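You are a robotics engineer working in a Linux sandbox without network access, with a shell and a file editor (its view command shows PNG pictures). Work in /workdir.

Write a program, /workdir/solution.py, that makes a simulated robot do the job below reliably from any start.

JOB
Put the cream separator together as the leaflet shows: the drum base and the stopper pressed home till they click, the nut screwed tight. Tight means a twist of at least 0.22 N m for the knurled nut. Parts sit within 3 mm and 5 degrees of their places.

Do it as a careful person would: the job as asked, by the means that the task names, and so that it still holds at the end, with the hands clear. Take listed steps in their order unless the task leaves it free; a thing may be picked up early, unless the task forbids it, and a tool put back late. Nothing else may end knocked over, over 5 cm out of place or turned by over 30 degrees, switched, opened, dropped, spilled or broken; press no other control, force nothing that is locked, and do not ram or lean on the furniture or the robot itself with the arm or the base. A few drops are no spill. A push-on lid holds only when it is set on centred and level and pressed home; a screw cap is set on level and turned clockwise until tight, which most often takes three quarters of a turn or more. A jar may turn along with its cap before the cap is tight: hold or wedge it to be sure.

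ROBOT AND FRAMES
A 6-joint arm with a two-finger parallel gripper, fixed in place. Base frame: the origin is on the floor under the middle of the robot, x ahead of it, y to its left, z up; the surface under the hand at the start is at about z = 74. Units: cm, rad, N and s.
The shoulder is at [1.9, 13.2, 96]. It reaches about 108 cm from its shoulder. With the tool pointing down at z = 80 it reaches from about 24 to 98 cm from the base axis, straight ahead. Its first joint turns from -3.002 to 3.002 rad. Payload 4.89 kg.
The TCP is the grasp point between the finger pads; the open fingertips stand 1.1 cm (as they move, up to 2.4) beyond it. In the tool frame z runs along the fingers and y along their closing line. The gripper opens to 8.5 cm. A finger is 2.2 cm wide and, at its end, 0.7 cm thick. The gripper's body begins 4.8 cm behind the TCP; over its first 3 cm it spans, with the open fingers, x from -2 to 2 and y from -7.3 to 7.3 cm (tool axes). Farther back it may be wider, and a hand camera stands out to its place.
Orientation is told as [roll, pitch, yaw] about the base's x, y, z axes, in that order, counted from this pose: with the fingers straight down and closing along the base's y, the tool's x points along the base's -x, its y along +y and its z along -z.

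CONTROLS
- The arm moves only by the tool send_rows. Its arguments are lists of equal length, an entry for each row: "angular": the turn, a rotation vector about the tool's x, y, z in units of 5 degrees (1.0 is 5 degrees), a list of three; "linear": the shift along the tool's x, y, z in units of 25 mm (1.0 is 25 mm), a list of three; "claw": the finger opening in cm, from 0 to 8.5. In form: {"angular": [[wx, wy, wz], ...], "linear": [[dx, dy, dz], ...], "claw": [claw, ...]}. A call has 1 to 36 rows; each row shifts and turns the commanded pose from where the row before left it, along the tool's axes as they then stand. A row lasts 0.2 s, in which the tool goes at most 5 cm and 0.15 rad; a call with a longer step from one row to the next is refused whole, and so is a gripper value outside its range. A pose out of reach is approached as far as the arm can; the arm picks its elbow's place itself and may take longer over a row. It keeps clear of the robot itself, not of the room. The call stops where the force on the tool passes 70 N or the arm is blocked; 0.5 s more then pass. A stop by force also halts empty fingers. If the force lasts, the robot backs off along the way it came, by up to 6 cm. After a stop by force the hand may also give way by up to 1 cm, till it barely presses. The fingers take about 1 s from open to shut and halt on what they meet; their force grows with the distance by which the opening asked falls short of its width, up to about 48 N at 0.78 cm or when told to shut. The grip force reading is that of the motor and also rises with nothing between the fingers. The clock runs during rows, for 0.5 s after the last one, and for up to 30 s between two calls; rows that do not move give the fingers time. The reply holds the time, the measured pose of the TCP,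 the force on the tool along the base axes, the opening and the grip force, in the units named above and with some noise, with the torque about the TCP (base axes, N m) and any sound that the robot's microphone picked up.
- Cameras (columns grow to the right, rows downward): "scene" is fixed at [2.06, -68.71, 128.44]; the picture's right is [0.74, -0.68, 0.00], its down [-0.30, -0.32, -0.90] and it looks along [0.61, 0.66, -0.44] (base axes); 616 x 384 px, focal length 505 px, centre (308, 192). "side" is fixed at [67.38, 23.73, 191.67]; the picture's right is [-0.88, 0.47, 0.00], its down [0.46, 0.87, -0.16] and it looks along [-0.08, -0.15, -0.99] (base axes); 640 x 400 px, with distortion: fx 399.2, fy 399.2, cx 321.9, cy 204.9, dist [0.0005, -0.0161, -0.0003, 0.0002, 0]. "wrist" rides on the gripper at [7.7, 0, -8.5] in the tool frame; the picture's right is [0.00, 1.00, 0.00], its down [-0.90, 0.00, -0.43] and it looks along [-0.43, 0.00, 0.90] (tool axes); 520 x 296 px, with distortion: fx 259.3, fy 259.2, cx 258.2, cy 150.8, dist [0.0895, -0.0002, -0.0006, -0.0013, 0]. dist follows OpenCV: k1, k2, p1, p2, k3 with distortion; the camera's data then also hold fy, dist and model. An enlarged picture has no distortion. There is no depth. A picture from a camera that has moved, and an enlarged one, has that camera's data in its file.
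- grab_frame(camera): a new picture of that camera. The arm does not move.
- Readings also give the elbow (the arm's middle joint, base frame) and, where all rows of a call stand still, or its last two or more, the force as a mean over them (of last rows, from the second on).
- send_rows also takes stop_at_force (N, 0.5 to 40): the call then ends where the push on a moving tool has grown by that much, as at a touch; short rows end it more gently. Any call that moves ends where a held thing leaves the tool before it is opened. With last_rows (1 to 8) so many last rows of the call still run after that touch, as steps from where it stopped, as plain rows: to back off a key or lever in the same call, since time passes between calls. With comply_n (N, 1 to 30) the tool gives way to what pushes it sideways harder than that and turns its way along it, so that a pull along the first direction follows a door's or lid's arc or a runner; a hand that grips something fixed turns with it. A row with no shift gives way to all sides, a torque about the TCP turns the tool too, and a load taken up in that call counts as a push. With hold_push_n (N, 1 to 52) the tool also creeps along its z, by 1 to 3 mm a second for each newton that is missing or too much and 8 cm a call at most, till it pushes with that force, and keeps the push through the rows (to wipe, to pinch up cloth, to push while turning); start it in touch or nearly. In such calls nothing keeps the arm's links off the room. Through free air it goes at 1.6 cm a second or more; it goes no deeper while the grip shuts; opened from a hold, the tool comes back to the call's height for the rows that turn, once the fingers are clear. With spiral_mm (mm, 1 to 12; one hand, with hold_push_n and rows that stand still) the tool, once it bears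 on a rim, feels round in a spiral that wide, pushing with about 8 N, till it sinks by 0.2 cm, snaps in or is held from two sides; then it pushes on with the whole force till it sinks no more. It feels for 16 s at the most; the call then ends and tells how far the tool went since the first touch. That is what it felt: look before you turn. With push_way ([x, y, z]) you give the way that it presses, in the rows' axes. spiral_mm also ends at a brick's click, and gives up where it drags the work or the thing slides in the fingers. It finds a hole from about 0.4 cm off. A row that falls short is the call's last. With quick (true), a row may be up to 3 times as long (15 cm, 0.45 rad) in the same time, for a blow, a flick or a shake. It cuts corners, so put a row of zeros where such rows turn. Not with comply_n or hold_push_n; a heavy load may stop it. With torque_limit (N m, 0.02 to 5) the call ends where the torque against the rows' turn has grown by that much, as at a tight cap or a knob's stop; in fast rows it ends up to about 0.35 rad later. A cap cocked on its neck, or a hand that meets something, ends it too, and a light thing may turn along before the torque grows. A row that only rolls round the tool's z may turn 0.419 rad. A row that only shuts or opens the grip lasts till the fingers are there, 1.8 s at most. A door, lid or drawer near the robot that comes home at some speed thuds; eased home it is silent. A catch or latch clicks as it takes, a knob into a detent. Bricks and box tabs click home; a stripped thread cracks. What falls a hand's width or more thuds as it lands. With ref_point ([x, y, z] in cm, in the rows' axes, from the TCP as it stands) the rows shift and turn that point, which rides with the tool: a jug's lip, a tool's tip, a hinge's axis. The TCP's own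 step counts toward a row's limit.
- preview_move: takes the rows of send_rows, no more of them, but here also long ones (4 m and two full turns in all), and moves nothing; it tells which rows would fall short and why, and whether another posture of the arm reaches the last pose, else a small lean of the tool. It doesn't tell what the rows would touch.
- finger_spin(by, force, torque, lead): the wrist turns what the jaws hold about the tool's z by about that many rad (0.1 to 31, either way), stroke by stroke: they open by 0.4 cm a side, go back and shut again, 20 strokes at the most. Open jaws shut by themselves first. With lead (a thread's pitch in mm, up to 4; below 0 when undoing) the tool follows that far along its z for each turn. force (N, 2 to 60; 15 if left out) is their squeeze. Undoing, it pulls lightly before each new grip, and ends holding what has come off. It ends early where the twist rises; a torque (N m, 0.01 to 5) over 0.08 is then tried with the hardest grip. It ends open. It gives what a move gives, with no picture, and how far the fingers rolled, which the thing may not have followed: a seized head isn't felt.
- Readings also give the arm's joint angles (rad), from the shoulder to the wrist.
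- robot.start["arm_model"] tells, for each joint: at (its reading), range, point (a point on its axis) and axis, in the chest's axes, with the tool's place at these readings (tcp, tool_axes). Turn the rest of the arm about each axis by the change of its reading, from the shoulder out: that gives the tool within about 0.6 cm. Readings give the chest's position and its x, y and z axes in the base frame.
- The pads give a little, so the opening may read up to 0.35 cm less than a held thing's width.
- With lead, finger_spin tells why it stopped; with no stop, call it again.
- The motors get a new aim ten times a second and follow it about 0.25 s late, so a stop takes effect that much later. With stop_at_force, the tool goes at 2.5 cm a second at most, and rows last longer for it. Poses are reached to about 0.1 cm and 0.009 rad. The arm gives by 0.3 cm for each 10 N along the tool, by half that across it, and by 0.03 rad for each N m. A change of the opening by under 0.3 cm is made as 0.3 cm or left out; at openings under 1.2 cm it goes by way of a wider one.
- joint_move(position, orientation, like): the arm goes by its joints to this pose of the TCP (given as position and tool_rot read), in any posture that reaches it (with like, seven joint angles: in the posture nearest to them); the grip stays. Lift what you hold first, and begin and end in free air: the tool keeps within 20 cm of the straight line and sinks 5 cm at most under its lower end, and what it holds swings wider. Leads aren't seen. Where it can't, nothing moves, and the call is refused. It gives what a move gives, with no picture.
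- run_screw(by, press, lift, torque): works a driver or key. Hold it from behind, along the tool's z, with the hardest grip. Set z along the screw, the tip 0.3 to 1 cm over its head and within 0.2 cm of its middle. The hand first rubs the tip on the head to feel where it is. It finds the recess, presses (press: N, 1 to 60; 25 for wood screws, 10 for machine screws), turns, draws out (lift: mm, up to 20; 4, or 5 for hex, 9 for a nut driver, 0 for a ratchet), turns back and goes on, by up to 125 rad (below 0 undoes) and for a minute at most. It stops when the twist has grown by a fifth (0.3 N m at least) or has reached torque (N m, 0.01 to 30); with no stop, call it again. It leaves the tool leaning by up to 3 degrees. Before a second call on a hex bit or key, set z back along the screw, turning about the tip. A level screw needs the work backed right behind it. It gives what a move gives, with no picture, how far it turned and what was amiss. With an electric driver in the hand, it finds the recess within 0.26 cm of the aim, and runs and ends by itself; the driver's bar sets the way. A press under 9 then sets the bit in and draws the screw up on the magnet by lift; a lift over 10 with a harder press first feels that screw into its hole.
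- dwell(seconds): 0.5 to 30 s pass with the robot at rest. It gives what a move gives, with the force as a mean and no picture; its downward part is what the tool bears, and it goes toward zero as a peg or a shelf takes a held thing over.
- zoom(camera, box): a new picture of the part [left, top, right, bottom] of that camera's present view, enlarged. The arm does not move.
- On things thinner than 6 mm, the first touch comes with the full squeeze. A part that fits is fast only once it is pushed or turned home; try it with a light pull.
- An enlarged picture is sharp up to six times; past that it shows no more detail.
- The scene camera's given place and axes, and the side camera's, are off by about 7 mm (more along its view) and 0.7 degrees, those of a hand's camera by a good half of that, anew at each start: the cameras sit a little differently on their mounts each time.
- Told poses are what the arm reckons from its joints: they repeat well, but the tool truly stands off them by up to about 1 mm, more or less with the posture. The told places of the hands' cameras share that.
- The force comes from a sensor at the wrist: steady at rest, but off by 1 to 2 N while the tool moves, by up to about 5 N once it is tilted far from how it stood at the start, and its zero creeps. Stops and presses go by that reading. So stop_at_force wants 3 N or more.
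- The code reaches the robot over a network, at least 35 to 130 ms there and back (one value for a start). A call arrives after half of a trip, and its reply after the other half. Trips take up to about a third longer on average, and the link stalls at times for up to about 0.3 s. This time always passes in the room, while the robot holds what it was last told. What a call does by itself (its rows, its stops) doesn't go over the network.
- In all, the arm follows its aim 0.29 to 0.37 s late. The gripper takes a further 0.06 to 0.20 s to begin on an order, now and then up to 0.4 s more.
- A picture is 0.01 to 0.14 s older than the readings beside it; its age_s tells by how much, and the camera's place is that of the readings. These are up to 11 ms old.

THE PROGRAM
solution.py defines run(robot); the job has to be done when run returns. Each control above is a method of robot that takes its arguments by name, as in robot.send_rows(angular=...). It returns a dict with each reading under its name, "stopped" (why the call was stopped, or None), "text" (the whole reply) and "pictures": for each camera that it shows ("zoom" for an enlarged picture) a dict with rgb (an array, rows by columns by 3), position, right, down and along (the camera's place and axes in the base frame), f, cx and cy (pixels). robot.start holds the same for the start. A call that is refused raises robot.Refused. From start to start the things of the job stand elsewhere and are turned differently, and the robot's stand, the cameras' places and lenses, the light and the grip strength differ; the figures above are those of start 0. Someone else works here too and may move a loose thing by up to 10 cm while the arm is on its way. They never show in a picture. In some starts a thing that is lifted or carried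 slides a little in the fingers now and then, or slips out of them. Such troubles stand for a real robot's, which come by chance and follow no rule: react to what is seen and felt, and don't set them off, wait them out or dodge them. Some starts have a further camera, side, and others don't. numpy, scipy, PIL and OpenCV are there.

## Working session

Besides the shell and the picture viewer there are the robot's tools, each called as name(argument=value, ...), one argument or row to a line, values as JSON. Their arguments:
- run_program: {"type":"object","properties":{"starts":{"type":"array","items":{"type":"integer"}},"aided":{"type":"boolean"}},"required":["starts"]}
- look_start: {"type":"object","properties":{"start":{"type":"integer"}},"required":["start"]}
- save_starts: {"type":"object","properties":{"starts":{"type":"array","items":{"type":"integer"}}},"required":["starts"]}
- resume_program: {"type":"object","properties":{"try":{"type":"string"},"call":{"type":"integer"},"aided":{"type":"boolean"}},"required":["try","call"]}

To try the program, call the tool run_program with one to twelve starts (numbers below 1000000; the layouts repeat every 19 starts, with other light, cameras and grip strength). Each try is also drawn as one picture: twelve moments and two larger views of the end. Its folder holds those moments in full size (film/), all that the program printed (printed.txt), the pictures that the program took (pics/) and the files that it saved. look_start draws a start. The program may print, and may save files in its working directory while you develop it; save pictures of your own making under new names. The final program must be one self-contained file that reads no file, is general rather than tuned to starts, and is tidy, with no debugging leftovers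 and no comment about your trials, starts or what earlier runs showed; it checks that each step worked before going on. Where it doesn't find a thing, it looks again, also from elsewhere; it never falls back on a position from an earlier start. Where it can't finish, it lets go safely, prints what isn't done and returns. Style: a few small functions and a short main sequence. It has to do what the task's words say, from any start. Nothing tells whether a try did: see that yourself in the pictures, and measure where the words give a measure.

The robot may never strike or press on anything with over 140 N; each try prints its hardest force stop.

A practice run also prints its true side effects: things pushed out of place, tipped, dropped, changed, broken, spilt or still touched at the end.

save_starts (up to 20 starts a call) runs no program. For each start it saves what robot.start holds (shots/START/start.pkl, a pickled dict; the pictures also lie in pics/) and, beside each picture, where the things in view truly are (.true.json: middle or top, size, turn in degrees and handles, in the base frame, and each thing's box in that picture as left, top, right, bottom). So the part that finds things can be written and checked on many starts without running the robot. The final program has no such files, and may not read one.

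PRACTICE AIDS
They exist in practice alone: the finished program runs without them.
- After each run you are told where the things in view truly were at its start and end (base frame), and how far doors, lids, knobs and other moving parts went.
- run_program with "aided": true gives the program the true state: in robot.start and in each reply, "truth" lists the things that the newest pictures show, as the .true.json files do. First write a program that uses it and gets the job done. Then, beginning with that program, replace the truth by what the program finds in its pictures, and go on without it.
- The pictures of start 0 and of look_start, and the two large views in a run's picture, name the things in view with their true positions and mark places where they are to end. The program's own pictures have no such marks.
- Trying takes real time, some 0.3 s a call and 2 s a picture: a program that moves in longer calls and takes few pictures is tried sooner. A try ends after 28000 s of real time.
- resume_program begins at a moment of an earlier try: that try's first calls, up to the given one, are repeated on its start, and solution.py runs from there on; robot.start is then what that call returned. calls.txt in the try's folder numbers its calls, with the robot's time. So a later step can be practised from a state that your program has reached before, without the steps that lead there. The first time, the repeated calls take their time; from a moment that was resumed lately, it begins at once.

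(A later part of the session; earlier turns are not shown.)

```bash
cd /workdir && grep -n "tinted" -n src/*.py && wc -l src/*.py && cat /tmp/t10.py
```

```text
src/b_eye.py:109:        tinted = self.sample(self.tint(colour), points)
src/b_eye.py:110:        return tinted.sum() / max(len(tinted), 1)
src/d_fit.py:79:        tinted = view.tint(thing.shape.colour)
src/d_fit.py:80:        scores *= [0.4 + 0.6 * tinted[view.pixels(apply(T, skin), shifts)].sum(1) / max(len(skin), 1) for T in turns]
src/e_find.py:142:        seen, tinted = np.zeros((2, len(points)))
src/e_find.py:146:            tinted[shown] += view.sample(view.tint(colour), points[shown])
src/e_find.py:147:        return (tinted / np.maximum(seen, 1)).reshape(self.GRID.shape[:2])
src/g_job.py:155:        tinted = any(view.share_of(part.shape.colour, visible_skin(view, seen, cover)) > 0.15 for view in views)
src/g_job.py:156:        note("tinted", [round(view.share_of(part.shape.colour, visible_skin(view, seen, cover)), 2) for view in views])
src/g_job.py:157:        part.T, there = seen.T, share >= enough and tinted and not bench.taken(seen, part)
  196 src/a_arm.py
  177 src/b_eye.py
  149 src/c_shapes.py
  149 src/d_fit.py
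  221 src/e_find.py
  205 src/f_plan.py
  549 src/g_job.py
 1646 total
# colour share of true parts in the studies of earlier runs
exec(open('dev/c8.py').read())
import collections,os
D=collections.defaultdict(list)
for f in sorted(glob.glob('runs/04[2-9]*/fits.pkl')+glob.glob('runs/05*/fits.pkl')):
    run=f.split('/')[1]; log=pickle.load(open(f,'rb')); views,eye=load_pics(run)
    if '058' in run: eye.cast=load_run('055_start132')[2].cast
    else:
        try: eye.WOOD=Eye.WOOD; Eye.balance(eye,views[:2],Bench(74.).spots(1,0))
        except Exception: continue
    for tag,name,T,vs,cover,share,corr in log:
        if tag not in('study','sight') or share<.5 or not vs or (tag=='sight' and len(D[name])>14): continue
        eye.correction=corr; cov=[Thing(*c) for c in cover]; s=Thing(name,T); out=[]
        for n,tool,wd in vs:
            v=views[n]; v.tool,v.width=tool,wd; out.append(v.share_of(s.shape.colour,visible_skin(v,s,cov)))
        D[name].append((round(float(max(out)),2),tag[:2],round(float(share),2),run[:3]))
for n,v in D.items(): print(n,len(v),sorted(v)[:4])
```

```bash
cd /workdir && diff -r /tmp/src_055 src | head -220
```

```text
diff -r /tmp/src_055/a_arm.py src/a_arm.py
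150c150
<         """Sends the poses as rows; returns why the arm stopped early, or None."""
---
>         """Sends the poses as rows; returns why the arm stopped early, or None. Losing a part is trouble."""
158a159,160
>                 if "left the tool" in reply["stopped"]:
>                     raise Trouble("the part slipped out of the fingers")
diff -r /tmp/src_055/d_fit.py src/d_fit.py
25a26,29
>     def lowest(self):
>         return apply(self.T, self.shape.hull())[:, 2].min()
> 
>     @property
diff -r /tmp/src_055/f_plan.py src/f_plan.py
51,52c51,52
< def grasps(part, grip, table):
<     """The tool's possible poses in the part's frame, each with a cost."""
---
> def grasps(part, grip, floor):
>     """The tool's possible poses in the part's frame that keep the fingertips above the floor, each with a cost."""
58c58
<         too_deep = max(table + 0.05 - apply(T, corners)[:, 2].min(), 0) / max(-T[2, 2], 0.01)
---
>         too_deep = max(floor + 0.05 - apply(T, corners)[:, 2].min(), 0) / max(-T[2, 2], 0.01)
108c108
<     plans = []
---
>     plans, propped = [], part.lying and part.lowest > bench.table + 0.5
111c111
<         for grasp, cost in grasps(part, grip, bench.table):
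---
>         for grasp, cost in grasps(part, grip, part.lowest + 0.15 if propped else bench.table):
diff -r /tmp/src_055/g_job.py src/g_job.py
135c135
<                     any(self.study(guess, LIKELY) for guess in bench.strays(views, step.name))
---
>                     any(map(self.follow_up, bench.strays(views, step.name)))
137c137
<                 self.study(Thing(step.name, self.seat(step)), LIKELY)
---
>                 self.follow_up(Thing(step.name, self.seat(step)))
153,154c153
<         foot = apply(part.T, part.shape.hull())[:, 2].min()
<         seen, share = best_rest(views, part, cover, foot if foot > bench.table + 6 else bench.table)
---
>         seen, share = best_rest(views, part, cover, part.lowest if part.lowest > bench.table + 6 else bench.table)
156c155,157
<         part.T, there = seen.T, share >= enough and not bench.taken(seen, part)
---
>         tinted = any(view.share_of(part.shape.colour, visible_skin(view, seen, cover)) > 0.15 for view in views)
>         note("tinted", [round(view.share_of(part.shape.colour, visible_skin(view, seen, cover)), 2) for view in views])
>         part.T, there = seen.T, share >= enough and tinted and not bench.taken(seen, part)
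160a162,165
>     def follow_up(self, guess):
>         """Studies a rough guess and, if something is there, again with the camera aimed right at it."""
>         return self.study(guess, 0.42) and self.study(guess, LIKELY)
> 
313,314c318,319
<         arm.feel(raised(T, -0.3))
<         for force in (15, 25, 35, 45, 52):
---
>         standing = arm.feel(raised(T, -0.6))
>         for force in (15, 25, 35, 45, 52) * standing:
379c384
<         self.arm.heard = ""
---
>         self.arm.heard, self.last_seen = "", goal[:2, 3]
470d474
<         self.last_seen = seat[:2, 3]
```

```bash
cd /workdir && cat src/g_job.py
```

```text
# ---------------------------------------------------------------- the leaflet's steps

Step = namedtuple("Step", "name level drop turn", defaults=[0, None])
Step.__doc__ = """A part, the height of its foot over the housing's, the height over its seat at which it is let go and,
for a spout, its bearing from the cord in degrees."""
STEPS = [
    Step("drum base", 8.35),
    Step("sealing ring", 8.92, 1.33),
    *[Step("cone disc", 9.13 + 0.375 * k, max(1.4 - 0.375 * k, 0.1)) for k in range(7)],
    Step("top disc", 11.73, 0.1),
    Step("hood", 9.29),
    Step("nut", 15.35),
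    Step("skim milk spout", 7.87, turn=110),
    Step("cream spout", 12.88, turn=-110),
    Step("float chamber", 16.27),
    Step("float", 17.6),
    Step("milk bowl", 19.27),
    Step("stopper", 20.25),
]
Survey = namedtuple("Survey", "spacing margin slant")
SURVEYS = [Survey((24, 34), (11, 20), 0), Survey((18, 26), (8, 12), 15), Survey((18, 26), (14, 25), -15)]
CLICKING, TIGHT, ATTEMPTS = ("drum base", "stopper"), 0.33, 20
SHIFTING = [step for step in STEPS if step.turn or step.name == "milk bowl"]


def leeway(part):
    """By how much a seated part may seem off in height and in lean. A wide one shows its seat better by its lean."""
    return (0.35, np.radians(2.5)) if part.shape.radius > 5 else (0.21, np.radians(4))


class Worker:
    """Looks, reaches and handles; `held` is the part in the hand, in the tool frame."""

    def __init__(self, robot):
        self.arm = Arm(robot)
        self.eye, self.bench = Eye(self.arm), Bench(74.0)
        self.held, self.grip, self.last_seen, self.fast = None, None, None, False
        self.shunned, self.todo = [], list(STEPS)

    # -- moving

    def balls(self):
        balls = hand_balls(max(self.arm.width, self.arm.claw))
        if self.held:
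            balls = np.r_[balls, np.insert(apply(self.held.T, self.held.shape.hull()), 3, 0.3, axis=1)]
        return balls

    def travel(self, goal):
        self.arm.move(*plan_route(self.arm, self.bench, goal, self.balls()), goal, step=2.5 if self.held else 4.0)

    def go_to_see(self, target, distance, yaw, slants):
        """Takes the camera to the first free place from which it sees the target; tells whether there was one."""
        poses = [self.eye.aimed(target, distance + farther, yaw + turn, np.radians(slant))
                 for turn in (0, 0.8, -0.8, 1.6, -1.6) for farther in (0, 3) for slant in slants]
        free = np.flatnonzero(room(self.arm, self.bench, poses, self.balls())[0] > 2.5)
        if len(free):
            self.travel(poses[free[0]])
        return len(free) > 0

    # -- looking

    def look_down(self, spot, slant=0):
        slants = slant + np.array([0, 8, -8, 16, -16, 24, 32, 40])
        return self.go_to_see(spot, 56, 0.7 * np.arctan2(spot[1], spot[0] - self.arm.shoulder[0]), slants)

    def look_about(self, spot):
        return [self.eye.wide() for slant in (15, -15) if self.look_down(spot, slant)]

    def survey(self, spacing, margin, slant):
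        return [self.eye.wide() for spot in self.bench.spots(spacing, margin) if self.look_down(spot, slant)]

    def close_up(self, thing, margin=0.8):
        return self.eye.close_up(apply(thing.T, thing.shape.hull(margin)))

    def get_bearings(self):
        """Measures the table, finds the housing, sets the camera right on it and takes stock of the parts."""
        bench = self.bench
        self.arm.claw = 8.5
        self.arm.move(raised(self.arm.aim, max(bench.table + 38 - self.arm.aim[2, 3], 0)))
        overview = [self.eye.zoom(np.r_[0, 0, self.eye.size]) for y in (22, -22)
                    if self.go_to_see(np.array([50, y, bench.table]), 60, 0, (0, 8))]
        self.eye.balance(overview, bench.spots(1, 0))
        bench.measure_table(overview)
        views = []
        for survey in SURVEYS:
            views += self.survey(*survey)
            bench.measure_table(views + overview)
            bench.fixtures = find_leaflet(views, bench.table)
            bench.stack = find(views, "housing", 1, bench.spots(TILE, 2), bench.fixtures)
            if bench.stack:
                break
        else:
            raise Trouble("the housing is not to be seen")
        bench.stack = [self.measure_housing(bench.stack[0])]
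        bench.table = bench.stack[0].T[2, 3]
        bench.take_stock(views, self.todo)

    def measure_housing(self, housing):
        views, top = [], apply(housing.T, (0, 0, housing.shape.height))
        stands = [(15, 40, 0, 0), (16, 12, -4, 0), (18, -18, 0, 0), (38, -15, 0, 12), (38, 12, -10, 0), (38, 35, 0, -12)]
        for k, yaw in enumerate((-1.8, -0.6, 0.6, 1.8)):
            for distance, slant, *aside in stands[k % 2::2][::(-1) ** k]:
                if self.go_to_see(top + apply(pose(yaw=yaw), (*aside, 0)), distance, yaw, [slant]):
                    views.append(self.close_up(housing, 1.5))
        housing = calibrate(self.eye, views, housing)
        lugs = search(views, Thing("lugs", housing.T), (0, 0, 0, 0, 0, np.pi / 2), 0.1, [housing])[0]
        lugs = fit(views, lugs, (0, 0, 0, 0, 0, 0.02), [housing])[0]
        label = ring(6.35, 4, 60)[0][26:35]
        return max((housing.moved(lugs.T @ pose(yaw=yaw)) for yaw in (0, np.pi)), key=lambda guess: sum(
            view.share_of("blue", apply(guess.T, label)[showing(view, apply(guess.T, label), [guess])]) for view in views))

    def recount(self, views):
        """Brings the loose parts up to date. One that turns up in a new place counts once it is made out from close by."""
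        bench = self.bench
        bench.forget_gone(views)
        for name in bench.EASIEST_FIRST:
            missing = bench.missing(name, self.todo)
            for part in find(views, name, missing and missing + 2, bench.spots(TILE, 2), bench.things, dropped=True):
                if bench.missing(name, self.todo) and self.study(part):
                    bench.note_supports(views, [part])

    def locate(self, step):
        """A loose part for the step. Looks where one went missing and, if none is known, all over and from elsewhere;
        then for one that lies askew, and last for one that has come to lie on the separator."""
        def parts():
            return [part for part in bench.loose if part.name == step.name]
        bench = self.bench
        for survey in [None, *SURVEYS]:
            if survey or self.last_seen is not None:
                views = self.survey(*survey) if survey else self.look_about(np.r_[self.last_seen, bench.table])
                self.recount(views)
                if not parts():
                    any(map(self.follow_up, bench.strays(views, step.name)))
            if survey and not parts():
                self.follow_up(Thing(step.name, self.seat(step)))
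            if parts():
                return min(parts(), key=lambda part: apart(part.T, bench.stack[0].T))
        raise Trouble(f"the {step.name} is not to be seen")

    def look_round(self, thing, yaw, slants, extra):
        """Close-ups of a thing at several slants."""
        hull = thing.shape.hull()
        target, distance = apply(thing.T, (hull.min(0) + hull.max(0)) / 2), 10 + 2.4 * hull[:, 0].max() + extra
        return [self.close_up(thing, 1.5) for slant in slants if self.go_to_see(target, distance, yaw, (slant, 12))]

    def study(self, part, enough=DOUBTFUL):
        """Looks at a part from more sides, sets its pose right or forgets it, and tells whether it is there."""
        bench, yaw, cover = self.bench, self.arm.yaw, self.bench.but(part)
        bench.loose += [part] * (part not in bench.things)
        views = self.look_round(part, yaw, (35, -10), 8) + self.look_round(part, yaw - np.copysign(1.4, yaw), (30,), 8)
        seen, share = best_rest(views, part, cover, part.lowest if part.lowest > bench.table + 6 else bench.table)
        note("study", views, seen, share, cover, part)
        tinted = any(view.share_of(part.shape.colour, visible_skin(view, seen, cover)) > 0.15 for view in views)
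        note("tinted", [round(view.share_of(part.shape.colour, visible_skin(view, seen, cover)), 2) for view in views])
        part.T, there = seen.T, share >= enough and tinted and not bench.taken(seen, part)
        if not there:
            bench.forget(part)
        return there

    def follow_up(self, guess):
        """Studies a rough guess and, if something is there, again with the camera aimed right at it."""
        return self.study(guess, 0.42) and self.study(guess, LIKELY)

    def sight(self, part):
        """Sets a loose part's pose right from close by."""
        views, cover = [self.close_up(part, 1.5)], self.bench.but(part)
        seen, share = match(views, part, cover, 1.2)
        note("sight", views, seen, share, cover, part)
        if share > SURE:
            part.T = seen.T
        elif not self.study(part):
            raise Trouble(f"the {part.name} is not where it was")

    def check_hold(self):
        """Sees how the held part sits in the fingers."""
        part, cover = self.held.moved(self.arm.T @ self.held.T), self.bench.things
        views = [self.close_up(part, 1.2)]
        seen, share = match(views, part, cover, 0.24, 0.36, 0, 0.12)
        if share < SURE:
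            seen, share = max((seen, share), match(views, part, cover, 0.6, 0.9, 0.2, 0.2), key=lambda pair: pair[1])
        note("hold", views, seen, share, cover, part)
        if share < LIKELY:
            raise Trouble(f"the {part.name} doesn't sit right in the fingers")
        self.held = seen.moved(inverse(self.arm.T) @ seen.T)

    def inspect(self, step):
        """Looks at the separator, from a second side if need be. Returns the step's part as it is seen there, or None."""
        bench, part, place = self.bench, Thing(step.name, self.seat(step)), STEPS.index(step) + 1
        cover, level = [thing for thing in bench.stack if thing.name != step.name], part.T[2, 3]
        over = max(thing.T[2, 3] + thing.shape.height for thing in cover) - level
        yaw, slants = (heading(part.T) + np.pi, (45, 25)) if step.turn else (self.arm.yaw, (28, -5))
        bench.stack[place:place + 1] = bench.stack[place:place + 1] or [part]
        for side in (0, 1.2 if wrap(yaw) < 0 else -1.2):
            views = self.look_round(part, yaw + side, slants, max(over - part.shape.height / 2, 0.3 * part.shape.height))
            guess, rise = aim_pipe(views, part, cover), np.clip(over, 1, 8)
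            fits = [match(views, guess, cover, 0.45, 0.15)]
            if fits[0][1] < SURE:
                fits.append(match(views, guess.moved(raised(guess.T, rise / 2)), cover, 0.4, rise / 2, 0.3))
                fits.append(match_askew(views, guess, cover, 1.8, rise, 0.3))
            seen, share = max(fits, key=lambda pair: pair[1])
            note("inspect", views, seen, share, cover, part)
            if share > LIKELY and seen.T[2, 3] > level - leeway(part)[0]:
                bench.stack[place] = seen
                return seen
        return None

    # -- handling

    def seat(self, step):
        return self.bench.stack[0].T @ pose((0, 0, step.level), np.radians(step.turn or 0))

    def goals(self, step, part):
        """The poses in which the part may be set on. Discs keep their bearing, so that they nest alike."""
        seat = raised(self.seat(step), step.drop)
        if step.name == "stopper":
            seat[:2, 3] = self.bench.stack[STEPS.index(step)].T[:2, 3]
        if step.turn is not None:
            return [seat]
        turns = [0] if "disc" in step.name else np.radians(range(0, 360, 30))
        return [pose(seat[:3, 3], heading(part.T) + turn) for turn in turns]

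    def approach(self, part, goals):
        """Brings the hand over a part, with a close look on the way. Returns the plan for taking it."""
        arm = self.arm
        for seen in (False, True):
            plan = plan_grasp(arm, self.bench, part, goals, self.shunned)
            if plan is None:
                raise Trouble(f"there is no room to take the {part.name}")
            hover, arm.claw = drawn_back(part.T @ plan.grasp, HOVER), plan.grip.opening
            if np.linalg.norm(twist(inverse(arm.aim) @ hover) * np.repeat((1, 6), 3)) > 1.5:
                self.travel(hover)
            if not seen:
                self.sight(part)
        return plan

    def pick(self, part, goals):
        """Takes the part up; returns the goal that suits the grasp."""
        arm, self.last_seen = self.arm, part.middle[:2]
        plan = self.approach(part, goals)
        T, self.grip = part.T @ plan.grasp, plan.grip
        self.shunned.append(T)
        self.bench.forget(part)
        arm.settle(drawn_back(T, 3.5))
        touched = arm.feel(T, 6)
        if np.linalg.norm(arm.T[:3, 3] - T[:3, 3]) > (0.3 if touched else 0.6):
            raise Trouble(f"the fingers don't get to the {part.name}")
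        if touched:
            arm.move(raised(arm.aim, 0.08))
        if not 0.3 * self.grip.width < arm.grip(self.grip.width if self.grip.inside else 0) < self.grip.width + 0.5:
            raise Trouble(f"the fingers missed the {part.name}")
        self.held = part.moved(inverse(arm.T) @ part.T)
        arm.move(raised(arm.aim, 4), step=1)
        self.check_hold()
        return plan.goal

    def carry_over(self, goal):
        """Brings the held part right over its goal, just clear of the separator."""
        over = raised(goal, max(self.bench.top() + 1.5 - goal[2, 3], 1.5))
        self.travel(over @ inverse(self.held.T))
        self.check_hold()
        self.arm.settle(over @ inverse(self.held.T))

    def height_over(self, goal):
        return (self.arm.T @ self.held.T)[2, 3] - goal[2, 3]

    def lower(self, goal, force=6):
        return self.arm.feel(goal @ inverse(self.held.T), force)

    def slide_on(self, goal, slack, force=12, spirals=(3, 3, 4)):
        """Lowers the held part to within `slack` of the goal, giving way sideways and feeling round if it bears on a rim.
        Returns by how much it falls short."""
        arm = self.arm
        self.lower(goal)
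        note("lowered", self.height_over(goal), arm)
        for options in [{"comply_n": 2}] + [{"spiral_mm": size} for size in spirals]:
            if self.height_over(goal) > slack:
                arm.press(force, 6, **options)
                note("pressed", self.height_over(goal), arm)
            if self.height_over(goal) > slack:
                arm.move(raised(arm.aim, 0.5))
                self.lower(pose(np.r_[(arm.T @ self.held.T)[:2, 3] - goal[:2, 3], 0] / 2) @ goal)
                note("on", self.height_over(goal), arm)
        return self.height_over(goal) - slack

    def push_in(self, step, goal):
        """Finds the socket of a part that clicks, trying round about without dragging it along, and presses it home."""
        arm = self.arm
        for aside in [np.zeros(3), *ring(0.5, 0, 6)[0]]:
            spot = shifted(goal, aside - 0.2 * UP)
            arm.move(raised(spot, self.height_over(spot) + 0.4) @ inverse(self.held.T))
            if self.slide_on(spot, 0.9, spirals=()) < 0:
                break
            arm.move(raised(arm.aim, 0.4))
        else:
            raise Trouble(f"the {step.name} doesn't go into its socket")
        arm.press(20, 6, comply_n=2)
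        note("in hand", self.height_over(goal), self.arm)
        self.let_go()
        if "snap" not in arm.heard:
            self.click_home(step, goal)
        self.fast = True

    def let_go(self, opening=None):
        arm = self.arm
        arm.grip(0 if self.held and self.grip.inside else opening or arm.width + self.grip.play)
        self.held = None
        arm.move(drawn_back(arm.aim, HOVER), step=1.5)

    def click_home(self, step, goal):
        """Presses on the part's top with shut fingers, harder and harder, until it clicks."""
        arm, top = self.arm, apply(goal, (0, 0, SHAPES[step.name].height))
        T = drawn_back(tool_pose(top, arm.yaw), tip_reach(0))
        arm.claw = 0.0
        arm.move(raised(arm.aim, 2), raised(T, 6))
        arm.settle(raised(T, 2))
        standing = arm.feel(raised(T, -0.6))
        for force in (15, 25, 35, 45, 52) * standing:
            if "snap" not in arm.heard:
                arm.press(force)
                note("click", force, arm.T[2, 3] - T[2, 3], arm)
        arm.move(raised(T, 4), step=1.5)
        if "snap" not in arm.heard:
            raise Trouble(f"the {step.name} didn't click")

    def screw_tight(self, goal):
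        arm = self.arm
        self.lower(raised(goal, 0.4), 4)
        note("nut on", self.height_over(goal), arm)
        for _ in range(4):
            reply = arm.read(arm.robot.finger_spin(by=25, force=20, torque=TIGHT, lead=1.5))
            arm.aim, arm.claw = arm.T, arm.width
            note("spun", self.height_over(goal), arm)
            self.fast = "torque asked" in (reply["stopped"] or "")
            if self.fast:
                break
        self.let_go(self.grip.opening)

    def lay_ring(self, level):
        """Lowers the ring with its far side dipped into the groove first, as the fingers don't fit in there."""
        pinch = apply(level @ inverse(self.held.T), (0, 0, tip_reach(0.5) - 0.5))
        across = unit((level[:3, 3] - pinch) * [1, 1, 0])
        dipped = nudge(np.r_[pinch + 0.08 * across, np.radians(7) * np.cross(UP, across)]) @ shifted(level, -pinch)
        self.lower(raised(level, 2.5))
        self.arm.settle(raised(dipped, 1.8) @ inverse(self.held.T), step=1)
        if self.lower(raised(dipped, -0.3), 3):
            self.arm.move(raised(self.arm.aim, 0.15))
        note("ring", self.height_over(dipped), self.arm)
        self.let_go(1.2)

    def tamp_ring(self, seat, seen):
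        """Presses the high side of a cocked ring into the groove with the corner of one finger."""
        arm, high = self.arm, np.arctan2(-seen.T[1, 2], -seen.T[0, 2])
        corner, balls = tool_pose((0, 0, 0.45), 0, np.radians(42)) @ pose((1.1, 0, -tip_reach(1.8))), hand_balls(1.8)
        poses = [pose(seat[:3, 3], high - side * np.pi / 2) @ shifted(corner, (0, side * 4.3, 0)) for side in (-1, 1)]
        T = max(poses, key=lambda T: room(arm, self.bench, [raised(T, 3), drawn_back(T, HOVER)], balls, seen)[0].min())
        arm.claw = 1.8
        self.travel(raised(T, 9))
        arm.settle(raised(T, 2.5))
        arm.feel(T, 4)
        note("tamp", arm.T[2, 3] - T[2, 3], arm)
        arm.move(raised(T, 9))

    def tamp_disc(self, seat, seen):
        """Presses a disc that hangs askew down onto the others, with a fingertip on its high and on its low side."""
        arm, high = self.arm, np.arctan2(-seen.T[1, 2], -seen.T[0, 2])
        top = seat[:3, 3] + seen.shape.height * UP
        poses = [drawn_back(tool_pose(top, high + side * np.pi / 2), tip_reach(2)) for side in (-1, 1)]
        T = min(poses, key=lambda T: abs(arm.posture(T).spin))
        arm.claw = 3.2
        self.travel(raised(T, self.bench.top() + 2 - top[2]))
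        arm.settle(raised(T, seen.T[2, 3] - seat[2, 3] + 0.8), step=1)
        arm.grip(2.1)
        arm.feel(raised(T, -0.3), 4)
        note("tamp", arm.T[2, 3] - T[2, 3], arm)
        arm.grip(3.2)
        arm.move(raised(T, 8), step=1.5)

    def set_on(self, step, goal):
        if goal is None:
            raise Trouble(f"the {step.name} can only be set on from a better place")
        self.carry_over(goal)
        self.arm.heard, self.last_seen = "", goal[:2, 3]
        if step.name == "sealing ring":
            self.lay_ring(goal)
        elif step.name == "nut":
            self.screw_tight(goal)
        elif step.name in CLICKING:
            self.push_in(step, goal)
        else:
            disc = "disc" in step.name
            if (self.slide_on(goal, 0.5, 6, (3,)) if disc else self.slide_on(raised(goal, -0.2), 0.35)) > 0.4:
                raise Trouble(f"the {step.name} doesn't go onto its seat")
            self.let_go()

    def seated(self, step, part, slack=0.2):
        seat, (height, tilt) = self.seat(step), leeway(part)
        return apart(part.T, seat) < slack and abs(part.T[2, 3] - seat[2, 3]) < height and lean(part.T) < tilt

    def in_place(self, step, part, slack=0.2):
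        turned = step.turn and abs(wrap(heading(part.T) - heading(self.seat(step)))) > np.radians(2)
        return self.seated(step, part, slack) and not turned

    def lead(self, part, ways):
        """Takes hold of a part on the separator and leads it along that way of the tool which has most room."""
        def ease(way):
            poses = [drawn_back(way[0], HOVER), *way, drawn_back(way[-1], HOVER)]
            return min(room(arm, self.bench, poses, hand_balls(arm.claw), part)[0].min(), 1.5) + way[0][2, 2] ** 2
        arm = self.arm
        arm.claw = 4.0
        way = max(ways, key=ease)
        self.travel(drawn_back(way[0], HOVER))
        arm.settle(way[0], step=1)
        arm.grip(0)
        arm.settle(*way[1:], step=0.5)
        note("led", arm)
        self.let_go(4.0)

    def swing_spout(self, step, spout):
        """Takes a spout by its pipe and leads it round to its bearing and into the middle."""
        seat, pipe = self.seat(step), spout.moved(np.eye(4)).pipe
        end = apply(pipe.T, (0, 0, pipe.shape.height - 1.3))
        holds = [drawn_back(tool_pose(end, yaw, np.cos(yaw) * tilt), tip_reach(2) - 1)
                 for yaw in (0, np.pi) for tilt in np.radians(range(0, 76, 15))]
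        off, turn = (spout.T - seat)[:3, 3] * [1, 1, 0], wrap(heading(spout.T) - heading(seat))
        remaining = np.linspace(1, 0, int(abs(turn) / 0.15) + 2)
        stages = [shifted(seat @ pose(yaw=left * turn), left * off) for left in remaining]
        self.lead(spout, [[stage @ hold for stage in stages] for hold in holds])

    def centre_bowl(self, bowl):
        """Takes the bowl by the stopper and sets it in the middle."""
        off = (self.bench.stack[0].T - bowl.T)[:3, 3] * [1, 1, 0]
        knob = apply(self.seat(STEPS[-1]), (0, 0, 6.7)) - off
        T = drawn_back(tool_pose(knob, self.arm.yaw), tip_reach(2.4))
        self.lead(bowl, [[T, shifted(T, off + 0.1 * UP), shifted(T, off)]])

    def put_down(self, step):
        """Sets the held part down on a free spot of the table, so that it is easy to take again."""
        arm, bench, held = self.arm, self.bench, self.held
        if apart(arm.T @ held.T, bench.stack[0].T) < 3:
            arm.move(raised(arm.aim, max(bench.top() + 1.5 - (arm.T @ held.T)[2, 3], 0)), step=1)
        T = plan_put_down(arm, bench, held, self.balls(), lambda part: self.goals(step, part)) @ inverse(held.T)
        self.travel(raised(T, 4))
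        arm.feel(raised(T, -1), 4)
        self.last_seen = (T @ held.T)[:2, 3]
        self.let_go()

    def recover(self, step):
        """Frees the hand after something went wrong, and notes where the part was last."""
        arm = self.arm
        arm.rest()
        if self.held and arm.width > 0.3 * self.grip.width:
            self.put_down(step)
        else:
            if self.held:
                self.last_seen = (arm.T @ self.held.T)[:2, 3]
            self.held, arm.claw = None, max(arm.claw, arm.width + 1.5 * (arm.claw == 0))
            arm.move(drawn_back(arm.aim, 3), step=1.5)

    def work_at(self, step, on_top):
        """Does what the step needs next. `on_top` is its part, if that was seen on the separator."""
        seat = self.seat(step)
        if on_top and step.name == "sealing ring" and on_top.T[2, 3] < seat[2, 3] + 1.5:
            self.tamp_ring(seat, on_top)
        elif on_top and "disc" in step.name and apart(on_top.T, seat) < 0.8:
            self.tamp_disc(seat, on_top)
        elif on_top and step.turn and self.seated(step, on_top, 0.35):
            self.swing_spout(step, on_top)
        else:
            if not on_top:
                del self.bench.stack[STEPS.index(step) + 1:]
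            part = on_top or self.locate(step)
            self.set_on(step, self.pick(part, self.goals(step, part)))

    def done(self, step, on_top):
        if step.name in CLICKING:
            return self.fast
        return on_top and self.in_place(step, on_top) and (self.fast or step.name != "nut")

    def install(self, step):
        """Works at a step until its part is seen to sit right and, where it has to be fast, is heard or felt to be so."""
        self.shunned, self.last_seen, self.fast, troubles = [], None, False, [None]
        while len(troubles) <= ATTEMPTS:
            try:
                if troubles[-1]:
                    self.recover(step)
                near = self.last_seen is not None and np.linalg.norm(self.last_seen - self.seat(step)[:2, 3]) < 7
                on_top = self.inspect(step) if near else None
                if self.done(step, on_top):
                    return
                if not self.fast:
                    self.work_at(step, on_top)
                troubles.append(None)
            except Trouble as trouble:
                note("trouble", self.arm)
                troubles.append(str(trouble))
                if troubles[-4:].count(troubles[-1]) == 4 and not self.held:
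                    raise
                print(f"Going over it again, as {trouble}.")
        raise Trouble(f"the {step.name} could not be put in place")

    def square_up(self, step, slack, mend):
        """Tells whether a spout or the bowl is seen to sit right. With `mend`, sets one right that has shifted."""
        part = self.inspect(step)
        right = part is not None and self.in_place(step, part, slack)
        if mend and part and not right:
            if step.turn:
                self.swing_spout(step, part)
            else:
                self.centre_bowl(part)
        return right

    def go_over(self):
        """Squares up the parts that shift with each other till a round finds all in place. Returns those that aren't."""
        for slack, mend in ((0.15, True), (0.2, True), (0.22, True), (0.25, True), (0.25, False)):
            amiss = [step.name for step in SHIFTING if not self.square_up(step, slack, mend)]
            if not amiss:
                break
        return amiss

    def stand_clear(self):
        """Sets down what the hand holds, right below if there is no better way, and takes the hand up and away."""
        arm = self.arm
        if self.held:
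            with contextlib.suppress(Trouble):
                self.recover(self.todo[0])
        if self.held:
            arm.feel(raised(arm.aim, self.bench.table - arm.aim[2, 3]), 4)
            self.let_go()
        arm.move(raised(arm.aim, np.clip(self.bench.table + 42 - arm.aim[2, 3], 0, 25)))


def run(robot):
    worker = Worker(robot)
    try:
        worker.get_bearings()
        note("bench", worker)
        while worker.todo:
            worker.install(worker.todo[0])
            worker.todo.pop(0)
        amiss = worker.go_over()
        print(f"Not seen to sit right in the end: {', '.join(amiss)}." if amiss else "The separator is put together.")
    except (Trouble, robot.Refused) as trouble:
        print(f"Stopped, as {trouble}. Not put on: {', '.join(step.name for step in worker.todo) or 'nothing'}.")
    try:
        worker.stand_clear()
    except (Trouble, robot.Refused) as trouble:
        print(f"The hand is not clear, as {trouble}.")
```

```bash
cd /workdir && cat src/a_arm.py src/b_eye.py
```

```text
"""Assembles the cream separator. Units: cm, rad, N. Poses are 4x4 matrices in the base frame."""
import contextlib
import itertools
from collections import namedtuple
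from types import SimpleNamespace

import cv2
import numpy as np
from scipy import ndimage
from scipy.spatial.transform import Rotation

UP = np.array([0.0, 0.0, 1.0])
FINGERS_DOWN = np.diag([-1.0, 1.0, -1.0, 1.0])


class Trouble(Exception):
    """A step did not work out."""


# ---------------------------------------------------------------- geometry

def pose(at=(0, 0, 0), yaw=0.0, pitch=0.0, roll=0.0):
    T = np.eye(4)
    T[:3, :3] = Rotation.from_euler("xyz", [roll, pitch, yaw]).as_matrix()
    T[:3, 3] = at
    return T


def tool_pose(at, yaw=0.0, pitch=0.0, roll=0.0):
    return pose(at, yaw, pitch, roll) @ FINGERS_DOWN


def nudge(step):
    """The pose for a shift (first three numbers) and a rotation vector (last three)."""
    T = pose(step[:3])
    T[:3, :3] = Rotation.from_rotvec(step[3:]).as_matrix()
    return T


def twist(T):
    return np.r_[T[:3, 3], Rotation.from_matrix(T[:3, :3]).as_rotvec()]


def shifted(T, by):
    return pose(by) @ T


def raised(T, by):
    return shifted(T, by * UP)


def drawn_back(T, by):
    return T @ pose((0, 0, -by))


def apply(T, points):
    return np.asarray(points, float) @ T[:3, :3].T + T[:3, 3]


def inverse(T):
    return np.linalg.inv(T)


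def unit(v):
    return v / np.maximum(np.linalg.norm(v, axis=-1, keepdims=True), 1e-12)


def wrap(angle):
    return (angle + np.pi) % (2 * np.pi) - np.pi


def lean(T):
    """Angle between a pose's z axis and the vertical."""
    return np.arccos(np.clip(T[2, 2], -1, 1))


def heading(T):
    return np.arctan2(T[1, 0], T[0, 0])


def apart(A, B):
    """Horizontal distance between two poses."""
    return np.linalg.norm(A[:2, 3] - B[:2, 3])


def tip_reach(width):
    """How far the fingertips stand beyond the TCP at this opening."""
    return np.interp(width, [0, 1.2, 2.5, 4, 5.5, 7, 8.5], [2.41, 2.45, 2.41, 2.27, 2.03, 1.66, 1.1])


# ---------------------------------------------------------------- arm

class Arm:
    FLANGE, WRIST_LINK, SIDESTEP, UPPER, FORE = 24.2, 10.0, 13.4, 42.5, 39.2

    def __init__(self, robot):
        self.robot = robot
        self.shoulder = np.add(robot.start["chest position"], robot.start["arm_model"]["point"][0])
        self.claw = min(robot.start["width"], 8.5)
        self.heard = ""
        self.read(robot.start)
        self.aim = self.T

    def read(self, reply):
        roll, pitch, yaw = reply["tool_rot"]
        self.T = tool_pose(reply["position"], yaw, pitch, roll)
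        self.width = reply["width"]
        self.force = np.array(reply.get("mean force", reply["force"]), float)
        self.reply = reply
        self.heard += reply["text"]
        return reply

    def posture(self, T):
        """Where the arm's joints stand for a tool pose, and whether it is in easy reach."""
        x, y, z, at = T[:3].T
        wrist = at - self.FLANGE * z
        off = wrist - self.shoulder
        radius = np.hypot(*off[:2])
        swing = np.arctan2(off[1], off[0]) - np.arcsin(min(self.SIDESTEP / radius, 1))
        ahead, left = np.array([np.cos(swing), np.sin(swing), 0]), np.array([-np.sin(swing), np.cos(swing), 0])
        link = unit(np.cross(z, left))
        knuckle = wrist - self.WRIST_LINK * link
        span = knuckle - self.SIDESTEP * left - self.shoulder
        length = np.linalg.norm(span)
        rise = np.arctan2(span[2], span @ ahead) + np.arccos(
            np.clip((self.UPPER ** 2 + length ** 2 - self.FORE ** 2) / (2 * self.UPPER * length), -1, 1))
        spin = np.arctan2(y @ link, -x @ link)
        elbow = self.shoulder + self.UPPER * (np.cos(rise) * ahead + np.sin(rise) * UP)
        return SimpleNamespace(
            swing=swing, spin=spin, chain=[elbow, self.shoulder + span, knuckle, wrist],
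            ok=18 < length < self.UPPER + self.FORE - 1 and span @ ahead > 12 and abs(spin) < 2.9 and abs(z @ left) < 0.9)

    def angles(self, T):
        """Yaw, pitch and roll of a tool pose, with the yaw counted within the wrist's travel."""
        roll, pitch, yaw = Rotation.from_matrix((T @ FINGERS_DOWN)[:3, :3]).as_euler("xyz")
        stand = self.posture(T)
        return np.array([stand.swing - stand.spin + wrap(yaw - stand.swing + stand.spin), pitch, roll])

    @property
    def yaw(self):
        return self.angles(self.aim)[0]

    def way(self, A, B, step, swing=0.13):
        """Evenly spaced poses from A (left out) to B."""
        a, b = np.r_[A[:3, 3], self.angles(A)], np.r_[B[:3, 3], self.angles(B)]
        count = int(np.ceil(max(np.linalg.norm((b - a)[:3]) / step, np.abs((b - a)[3:]).sum() / swing, 1)))
        return [tool_pose(q[:3], *q[3:]) for q in np.linspace(a, b, count + 1)[1:]]

    def follow(self, poses, **options):
        """Sends the poses as rows; returns why the arm stopped early, or None. Losing a part is trouble."""
        steps = [twist(inverse(A) @ B) for A, B in zip([self.aim] + poses, poses)]
        for first in range(0, len(steps), 36):
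            batch = np.array(steps[first:first + 36])
            reply = self.read(self.robot.send_rows(
                linear=(batch[:, :3] / 2.5).tolist(), angular=(np.degrees(batch[:, 3:]) / 5).tolist(),
                claw=[float(self.claw)] * len(batch), **options))
            if reply["stopped"]:
                self.aim = self.T
                if "left the tool" in reply["stopped"]:
                    raise Trouble("the part slipped out of the fingers")
                return reply["stopped"]
        self.aim = self.T if "hold_push_n" in options else poses[-1]
        return None

    def move(self, *goals, step=4.0):
        """Goes through the goals in free air and comes to rest. Tells whether it ended right at the last one."""
        poses = [self.aim]
        for goal in goals:
            poses += self.way(poses[-1], goal, step) + [goal]
        stopped = self.follow(poses[1:] + [goals[-1]])
        if stopped:
            raise Trouble("the arm was stopped on its way: " + stopped)
        error = twist(inverse(self.aim) @ self.T)
        close = np.linalg.norm(error[:3]) < 0.09 and np.linalg.norm(error[3:]) < 0.008
        self.aim = self.aim @ nudge(error * (0.3 if close else 1))
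        return close

    def settle(self, *goals, step=4.0):
        """A move that takes out its remaining error."""
        self.move(*goals, step=step) or self.move(goals[-1]) or self.move(goals[-1])

    def feel(self, goal, force=5.0, step=0.5):
        """Goes toward the goal until something is touched; tells whether it was."""
        return bool(self.follow(self.way(self.aim, goal, step) + [goal] * 2, stop_at_force=force))

    def press(self, force, rows=8, **options):
        """Pushes straight down with this force for a while."""
        return self.follow([self.aim] * rows, hold_push_n=force, push_way=(-self.aim[2, :3]).tolist(), **options)

    def grip(self, claw):
        self.claw = float(np.clip(claw, 0, 8.5))
        self.follow([self.aim])
        return self.width

    def rest(self, seconds=0.6):
        self.read(self.robot.dwell(seconds=seconds))


# ---------------------------------------------------------------- camera

class View:
    """An undistorted picture of the wrist camera."""

    def __init__(self, picture, eye):
        self.eye, self.rgb, self.f = eye, picture["rgb"], picture["f"]
        self.centre = np.array([picture["cx"], picture["cy"]]) - 0.5
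        self.told = camera_pose(picture)
        self.tool, self.width = eye.arm.T, eye.arm.width
        smooth = cv2.GaussianBlur(np.sqrt(self.rgb.astype(np.float32) / 255), (0, 0), 0.8)
        self.gradient = [cv2.Sobel(smooth, cv2.CV_32F, *order) / 8 for order in ((1, 0), (0, 1))]
        self.cache = {}

    @property
    def T(self):
        return self.told @ self.eye.correction

    def project(self, points):
        local = apply(inverse(self.T), points)
        return local[..., :2] / np.maximum(local[..., 2:], 1e-3) * self.f + self.centre

    def pixels_per_cm(self, point):
        return self.f / np.linalg.norm(point - self.T[:3, 3])

    def inside(self, uv, margin=2):
        return np.all((uv > margin) & (uv < np.array(self.rgb.shape[1::-1]) - 1 - margin), axis=-1)

    def trace(self, points, tangents):
        """Pixels and picture normals of points on edges."""
        uv = self.project(points)
        along = unit(self.project(points + 0.01 * tangents) - uv)
        return uv, along[..., ::-1] * [1, -1]

    def contrast(self, uv, normals):
        """Strength of the edge with the given normal at each pixel (rows of pixels, one normal a row)."""
        gx, gy = (cv2.remap(g, uv.astype(np.float32), None, cv2.INTER_LINEAR) for g in self.gradient)
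        nx, ny = normals[:, None, :1], normals[:, None, 1:]
        return np.maximum(np.linalg.norm(gx * nx + gy * ny, axis=-1) - np.linalg.norm(gy * nx - gx * ny, axis=-1), 0)

    def edge_offsets(self, uv, normals, reach):
        """How far along each normal the nearest clear edge lies; NaN where there is none."""
        t = np.arange(-reach - 0.5, reach + 0.6, 0.5)
        strength = self.contrast(uv[:, None] + t[:, None] * normals[:, None], normals)
        low, mid, high = strength[:, :-2], strength[:, 1:-1], strength[:, 2:]
        peaks = (mid >= low) & (mid > high) & (mid > 0.006)
        rows, best = np.arange(len(uv)), (peaks * np.sqrt(mid) * (1 - 0.6 * (t[1:-1] / t[-1]) ** 2)).argmax(1)
        low, mid, high = low[rows, best], mid[rows, best], high[rows, best]
        offsets = t[best + 1] + 0.25 * (low - high) / np.minimum(low - 2 * mid + high, -1e-9)
        return np.where(peaks[rows, best], offsets, np.nan)

    def edge_maps(self, slack):
        """Thin edges sorted into eight directions, each spread over `slack` pixels."""
        if slack not in self.cache:
            gx, gy = self.gradient
            xx, yy, xy = (gx * gx).sum(2), (gy * gy).sum(2), (gx * gy).sum(2)
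            angle, size = 0.5 * np.arctan2(2 * xy, xx - yy), np.sqrt(np.hypot(xx - yy, 2 * xy))
            v, u = np.indices(size.shape, dtype=np.float32)
            beside = [cv2.remap(size, u + s * np.cos(angle), v + s * np.sin(angle), cv2.INTER_LINEAR) for s in (-1, 1)]
            strength = np.clip(size / 0.02 - 0.2, 0, 1) * (size >= np.maximum(*beside))
            spread = np.ones((2 * slack + 1,) * 2, np.uint8)
            self.cache[slack] = np.stack([cv2.GaussianBlur(cv2.dilate(
                strength * (np.cos(2 * angle - k * np.pi / 4) > 0.75), spread), (0, 0), 0.7 * slack) for k in range(8)])
            self.cache[slack][:, [0, -1]] = self.cache[slack][:, :, [0, -1]] = 0
        return self.cache[slack]

    def pixels(self, points, shifts):
        """Row and column of the points, for each of the shifts."""
        back = inverse(self.T)
        x, y, z = np.float32(apply(back, points).T[:, None]) + np.float32(back[:3, :3] @ shifts.T)[..., None]
        return tuple(np.int32(self.f * q / z + (c + 0.5)).clip(0, n - 1)
                     for q, c, n in zip((y, x), self.centre[::-1], self.rgb.shape))

    def edge_scores(self, points, tangents, shifts, step):
        """For each shift (rows) and point (columns), how well an edge there lies on one of the picture."""
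        maps = self.edge_maps(max(1, int(round(0.5 * step * self.pixels_per_cm(points.mean(0))))))
        normals = self.trace(points, tangents)[1]
        bins = np.round(np.arctan2(normals[:, 1], normals[:, 0]) * 8 / np.pi).astype(int) % 8
        return maps[(bins, *self.pixels(points, shifts))]

    def tones(self):
        """The logarithms of red, green and blue."""
        return np.log(cv2.GaussianBlur(self.rgb.astype(np.float32), (0, 0), 0.7) + 4)

    def sample(self, image, points):
        """An image's values at those of the points that are in view."""
        uv = self.project(points)
        u, v = np.round(uv[self.inside(uv)]).astype(int).T
        return image[v, u]

    def tint(self, colour):
        """The pixels of a colour, judged against the wood of the table."""
        if colour not in self.cache:
            red, green, blue = (self.tones() - self.eye.cast).transpose(2, 0, 1)
            warm, sunny = red - green, green - blue
            wood = (warm > 0.09) & (warm < 0.45) & (sunny > 0.01) & (sunny < 0.45)
            light, glow, brown = (v - np.median(v[wood] if wood.mean() > 0.05 else v) for v in (green, red, red - blue))
            grey = (warm > -0.13) & (np.abs(sunny) < 0.23) & ((warm < 0.13) | (brown < -0.15))
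            bluish = (warm < -0.12) & (sunny < -0.2)
            self.cache.update(
                wood=wood, blue=bluish, red=(warm > 0.42) & (sunny < 0.2), yellow=(sunny > 0.45) & (sunny - warm > 0.3),
                pale=grey & (light > -0.25), white=grey & (light > 0.33), dark=(glow < -0.35) & (brown < -0.17) & ~bluish)
        return self.cache[colour]

    def share_of(self, colour, points):
        """The share of the points that show in this colour."""
        tinted = self.sample(self.tint(colour), points)
        return tinted.sum() / max(len(tinted), 1)

    def share_round(self, colour, points, reach):
        """The share of this colour in a band round the points' outline, `reach` cm wide."""
        uv = np.int32(self.project(points).clip(-2000, 2000))
        band, outline = np.zeros(self.rgb.shape[:2], np.uint8), cv2.convexHull(uv)
        cv2.polylines(band, [outline], True, 1, int(2 * reach * self.pixels_per_cm(points.mean(0))) + 1)
        cv2.fillPoly(band, [outline], 0)
        return self.tint(colour)[band > 0].sum() / max(band.sum(), 1)

    def behind_fingers(self, points):
        """Which points the gripper hides."""
        eye, local = apply(inverse(self.tool), self.T[:3, 3]), apply(inverse(self.tool), points)
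        hidden = np.zeros(len(points), bool)
        for x in np.linspace(-1.3, 1.3, 6):
            part = (x - eye[0]) / np.minimum(local[:, 0] - eye[0], -1e-6)
            at = eye + part[:, None] * (local - eye)
            back, out = tip_reach(self.width) - at[:, 2], np.abs(at[:, 1]) - self.width / 2
            thickness = np.interp(back, [1.2, 1.8, 4, 6], [0.9, 1.7, 2.4, 7])
            hidden |= (part < 1) & (back > -0.15) & (out > -0.08) & (out < thickness)
        return hidden


def camera_pose(picture):
    T = pose(picture["position"])
    T[:3, :3] = Rotation.from_matrix(np.array([picture["right"], picture["down"], picture["along"]]).T).as_matrix()
    return T


class Eye:
    """The wrist camera, with the corrections of its told mounting and of its colours."""

    WOOD = (0.185, 0, -0.16)  # the table's tones in neutral light, less its green

    def __init__(self, arm):
        self.arm, self.lens = arm, arm.robot.start["pictures"]["wrist"]
        self.size = np.array(self.lens["rgb"].shape[1::-1])
        self.mount = inverse(arm.T) @ camera_pose(self.lens)
        self.correction, self.cast = np.eye(4), np.zeros(3)

    def balance(self, views, points):
        """Measures the colour cast on the table's wood, which shows at many of the points."""
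        tones = np.concatenate([view.sample(view.tones(), points) for view in views])
        tones -= tones[:, 1:2]
        self.cast = np.median(tones[tones[:, 0] > np.percentile(tones[:, 0], 75) - 0.08], 0) - self.WOOD

    def zoom(self, box):
        reply = self.arm.robot.zoom(camera="wrist", box=[int(round(b)) for b in box])
        return View(reply["pictures"]["zoom"], self)

    def close_up(self, points):
        """The largest sharp picture that holds the points."""
        local = apply(inverse(self.arm.T @ self.mount @ self.correction), points)
        uv = local[:, :2] / np.maximum(local[:, 2:], 1) * self.lens["f"] + [self.lens["cx"], self.lens["cy"]]
        low, high = np.clip(uv.min(0), 0, self.size), np.clip(uv.max(0), 0, self.size)
        span = self.size * np.clip(((high - low) / self.size).max(), 1 / 6, 1)
        corner = np.clip((low + high - span) / 2, 0, self.size - span)
        return self.zoom(np.r_[corner, corner + span])

    def wide(self):
        """The part of the picture that the fingers leave free."""
        return self.zoom(np.r_[0.2, 0, 0.8, 0.6] * np.tile(self.size, 2))

    def aimed(self, target, distance, yaw, slant):
        """The tool pose that puts the target in the middle of the wide picture, seen at a slant from the vertical."""
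        sight = self.mount[:3, :3] @ unit(np.array([0, -0.24, 1]))
        T = tool_pose((0, 0, 0), yaw, np.arctan2(-sight[0], sight[2]) - slant)
        return shifted(T, target - apply(T, self.mount[:3, 3] + distance * sight))
```

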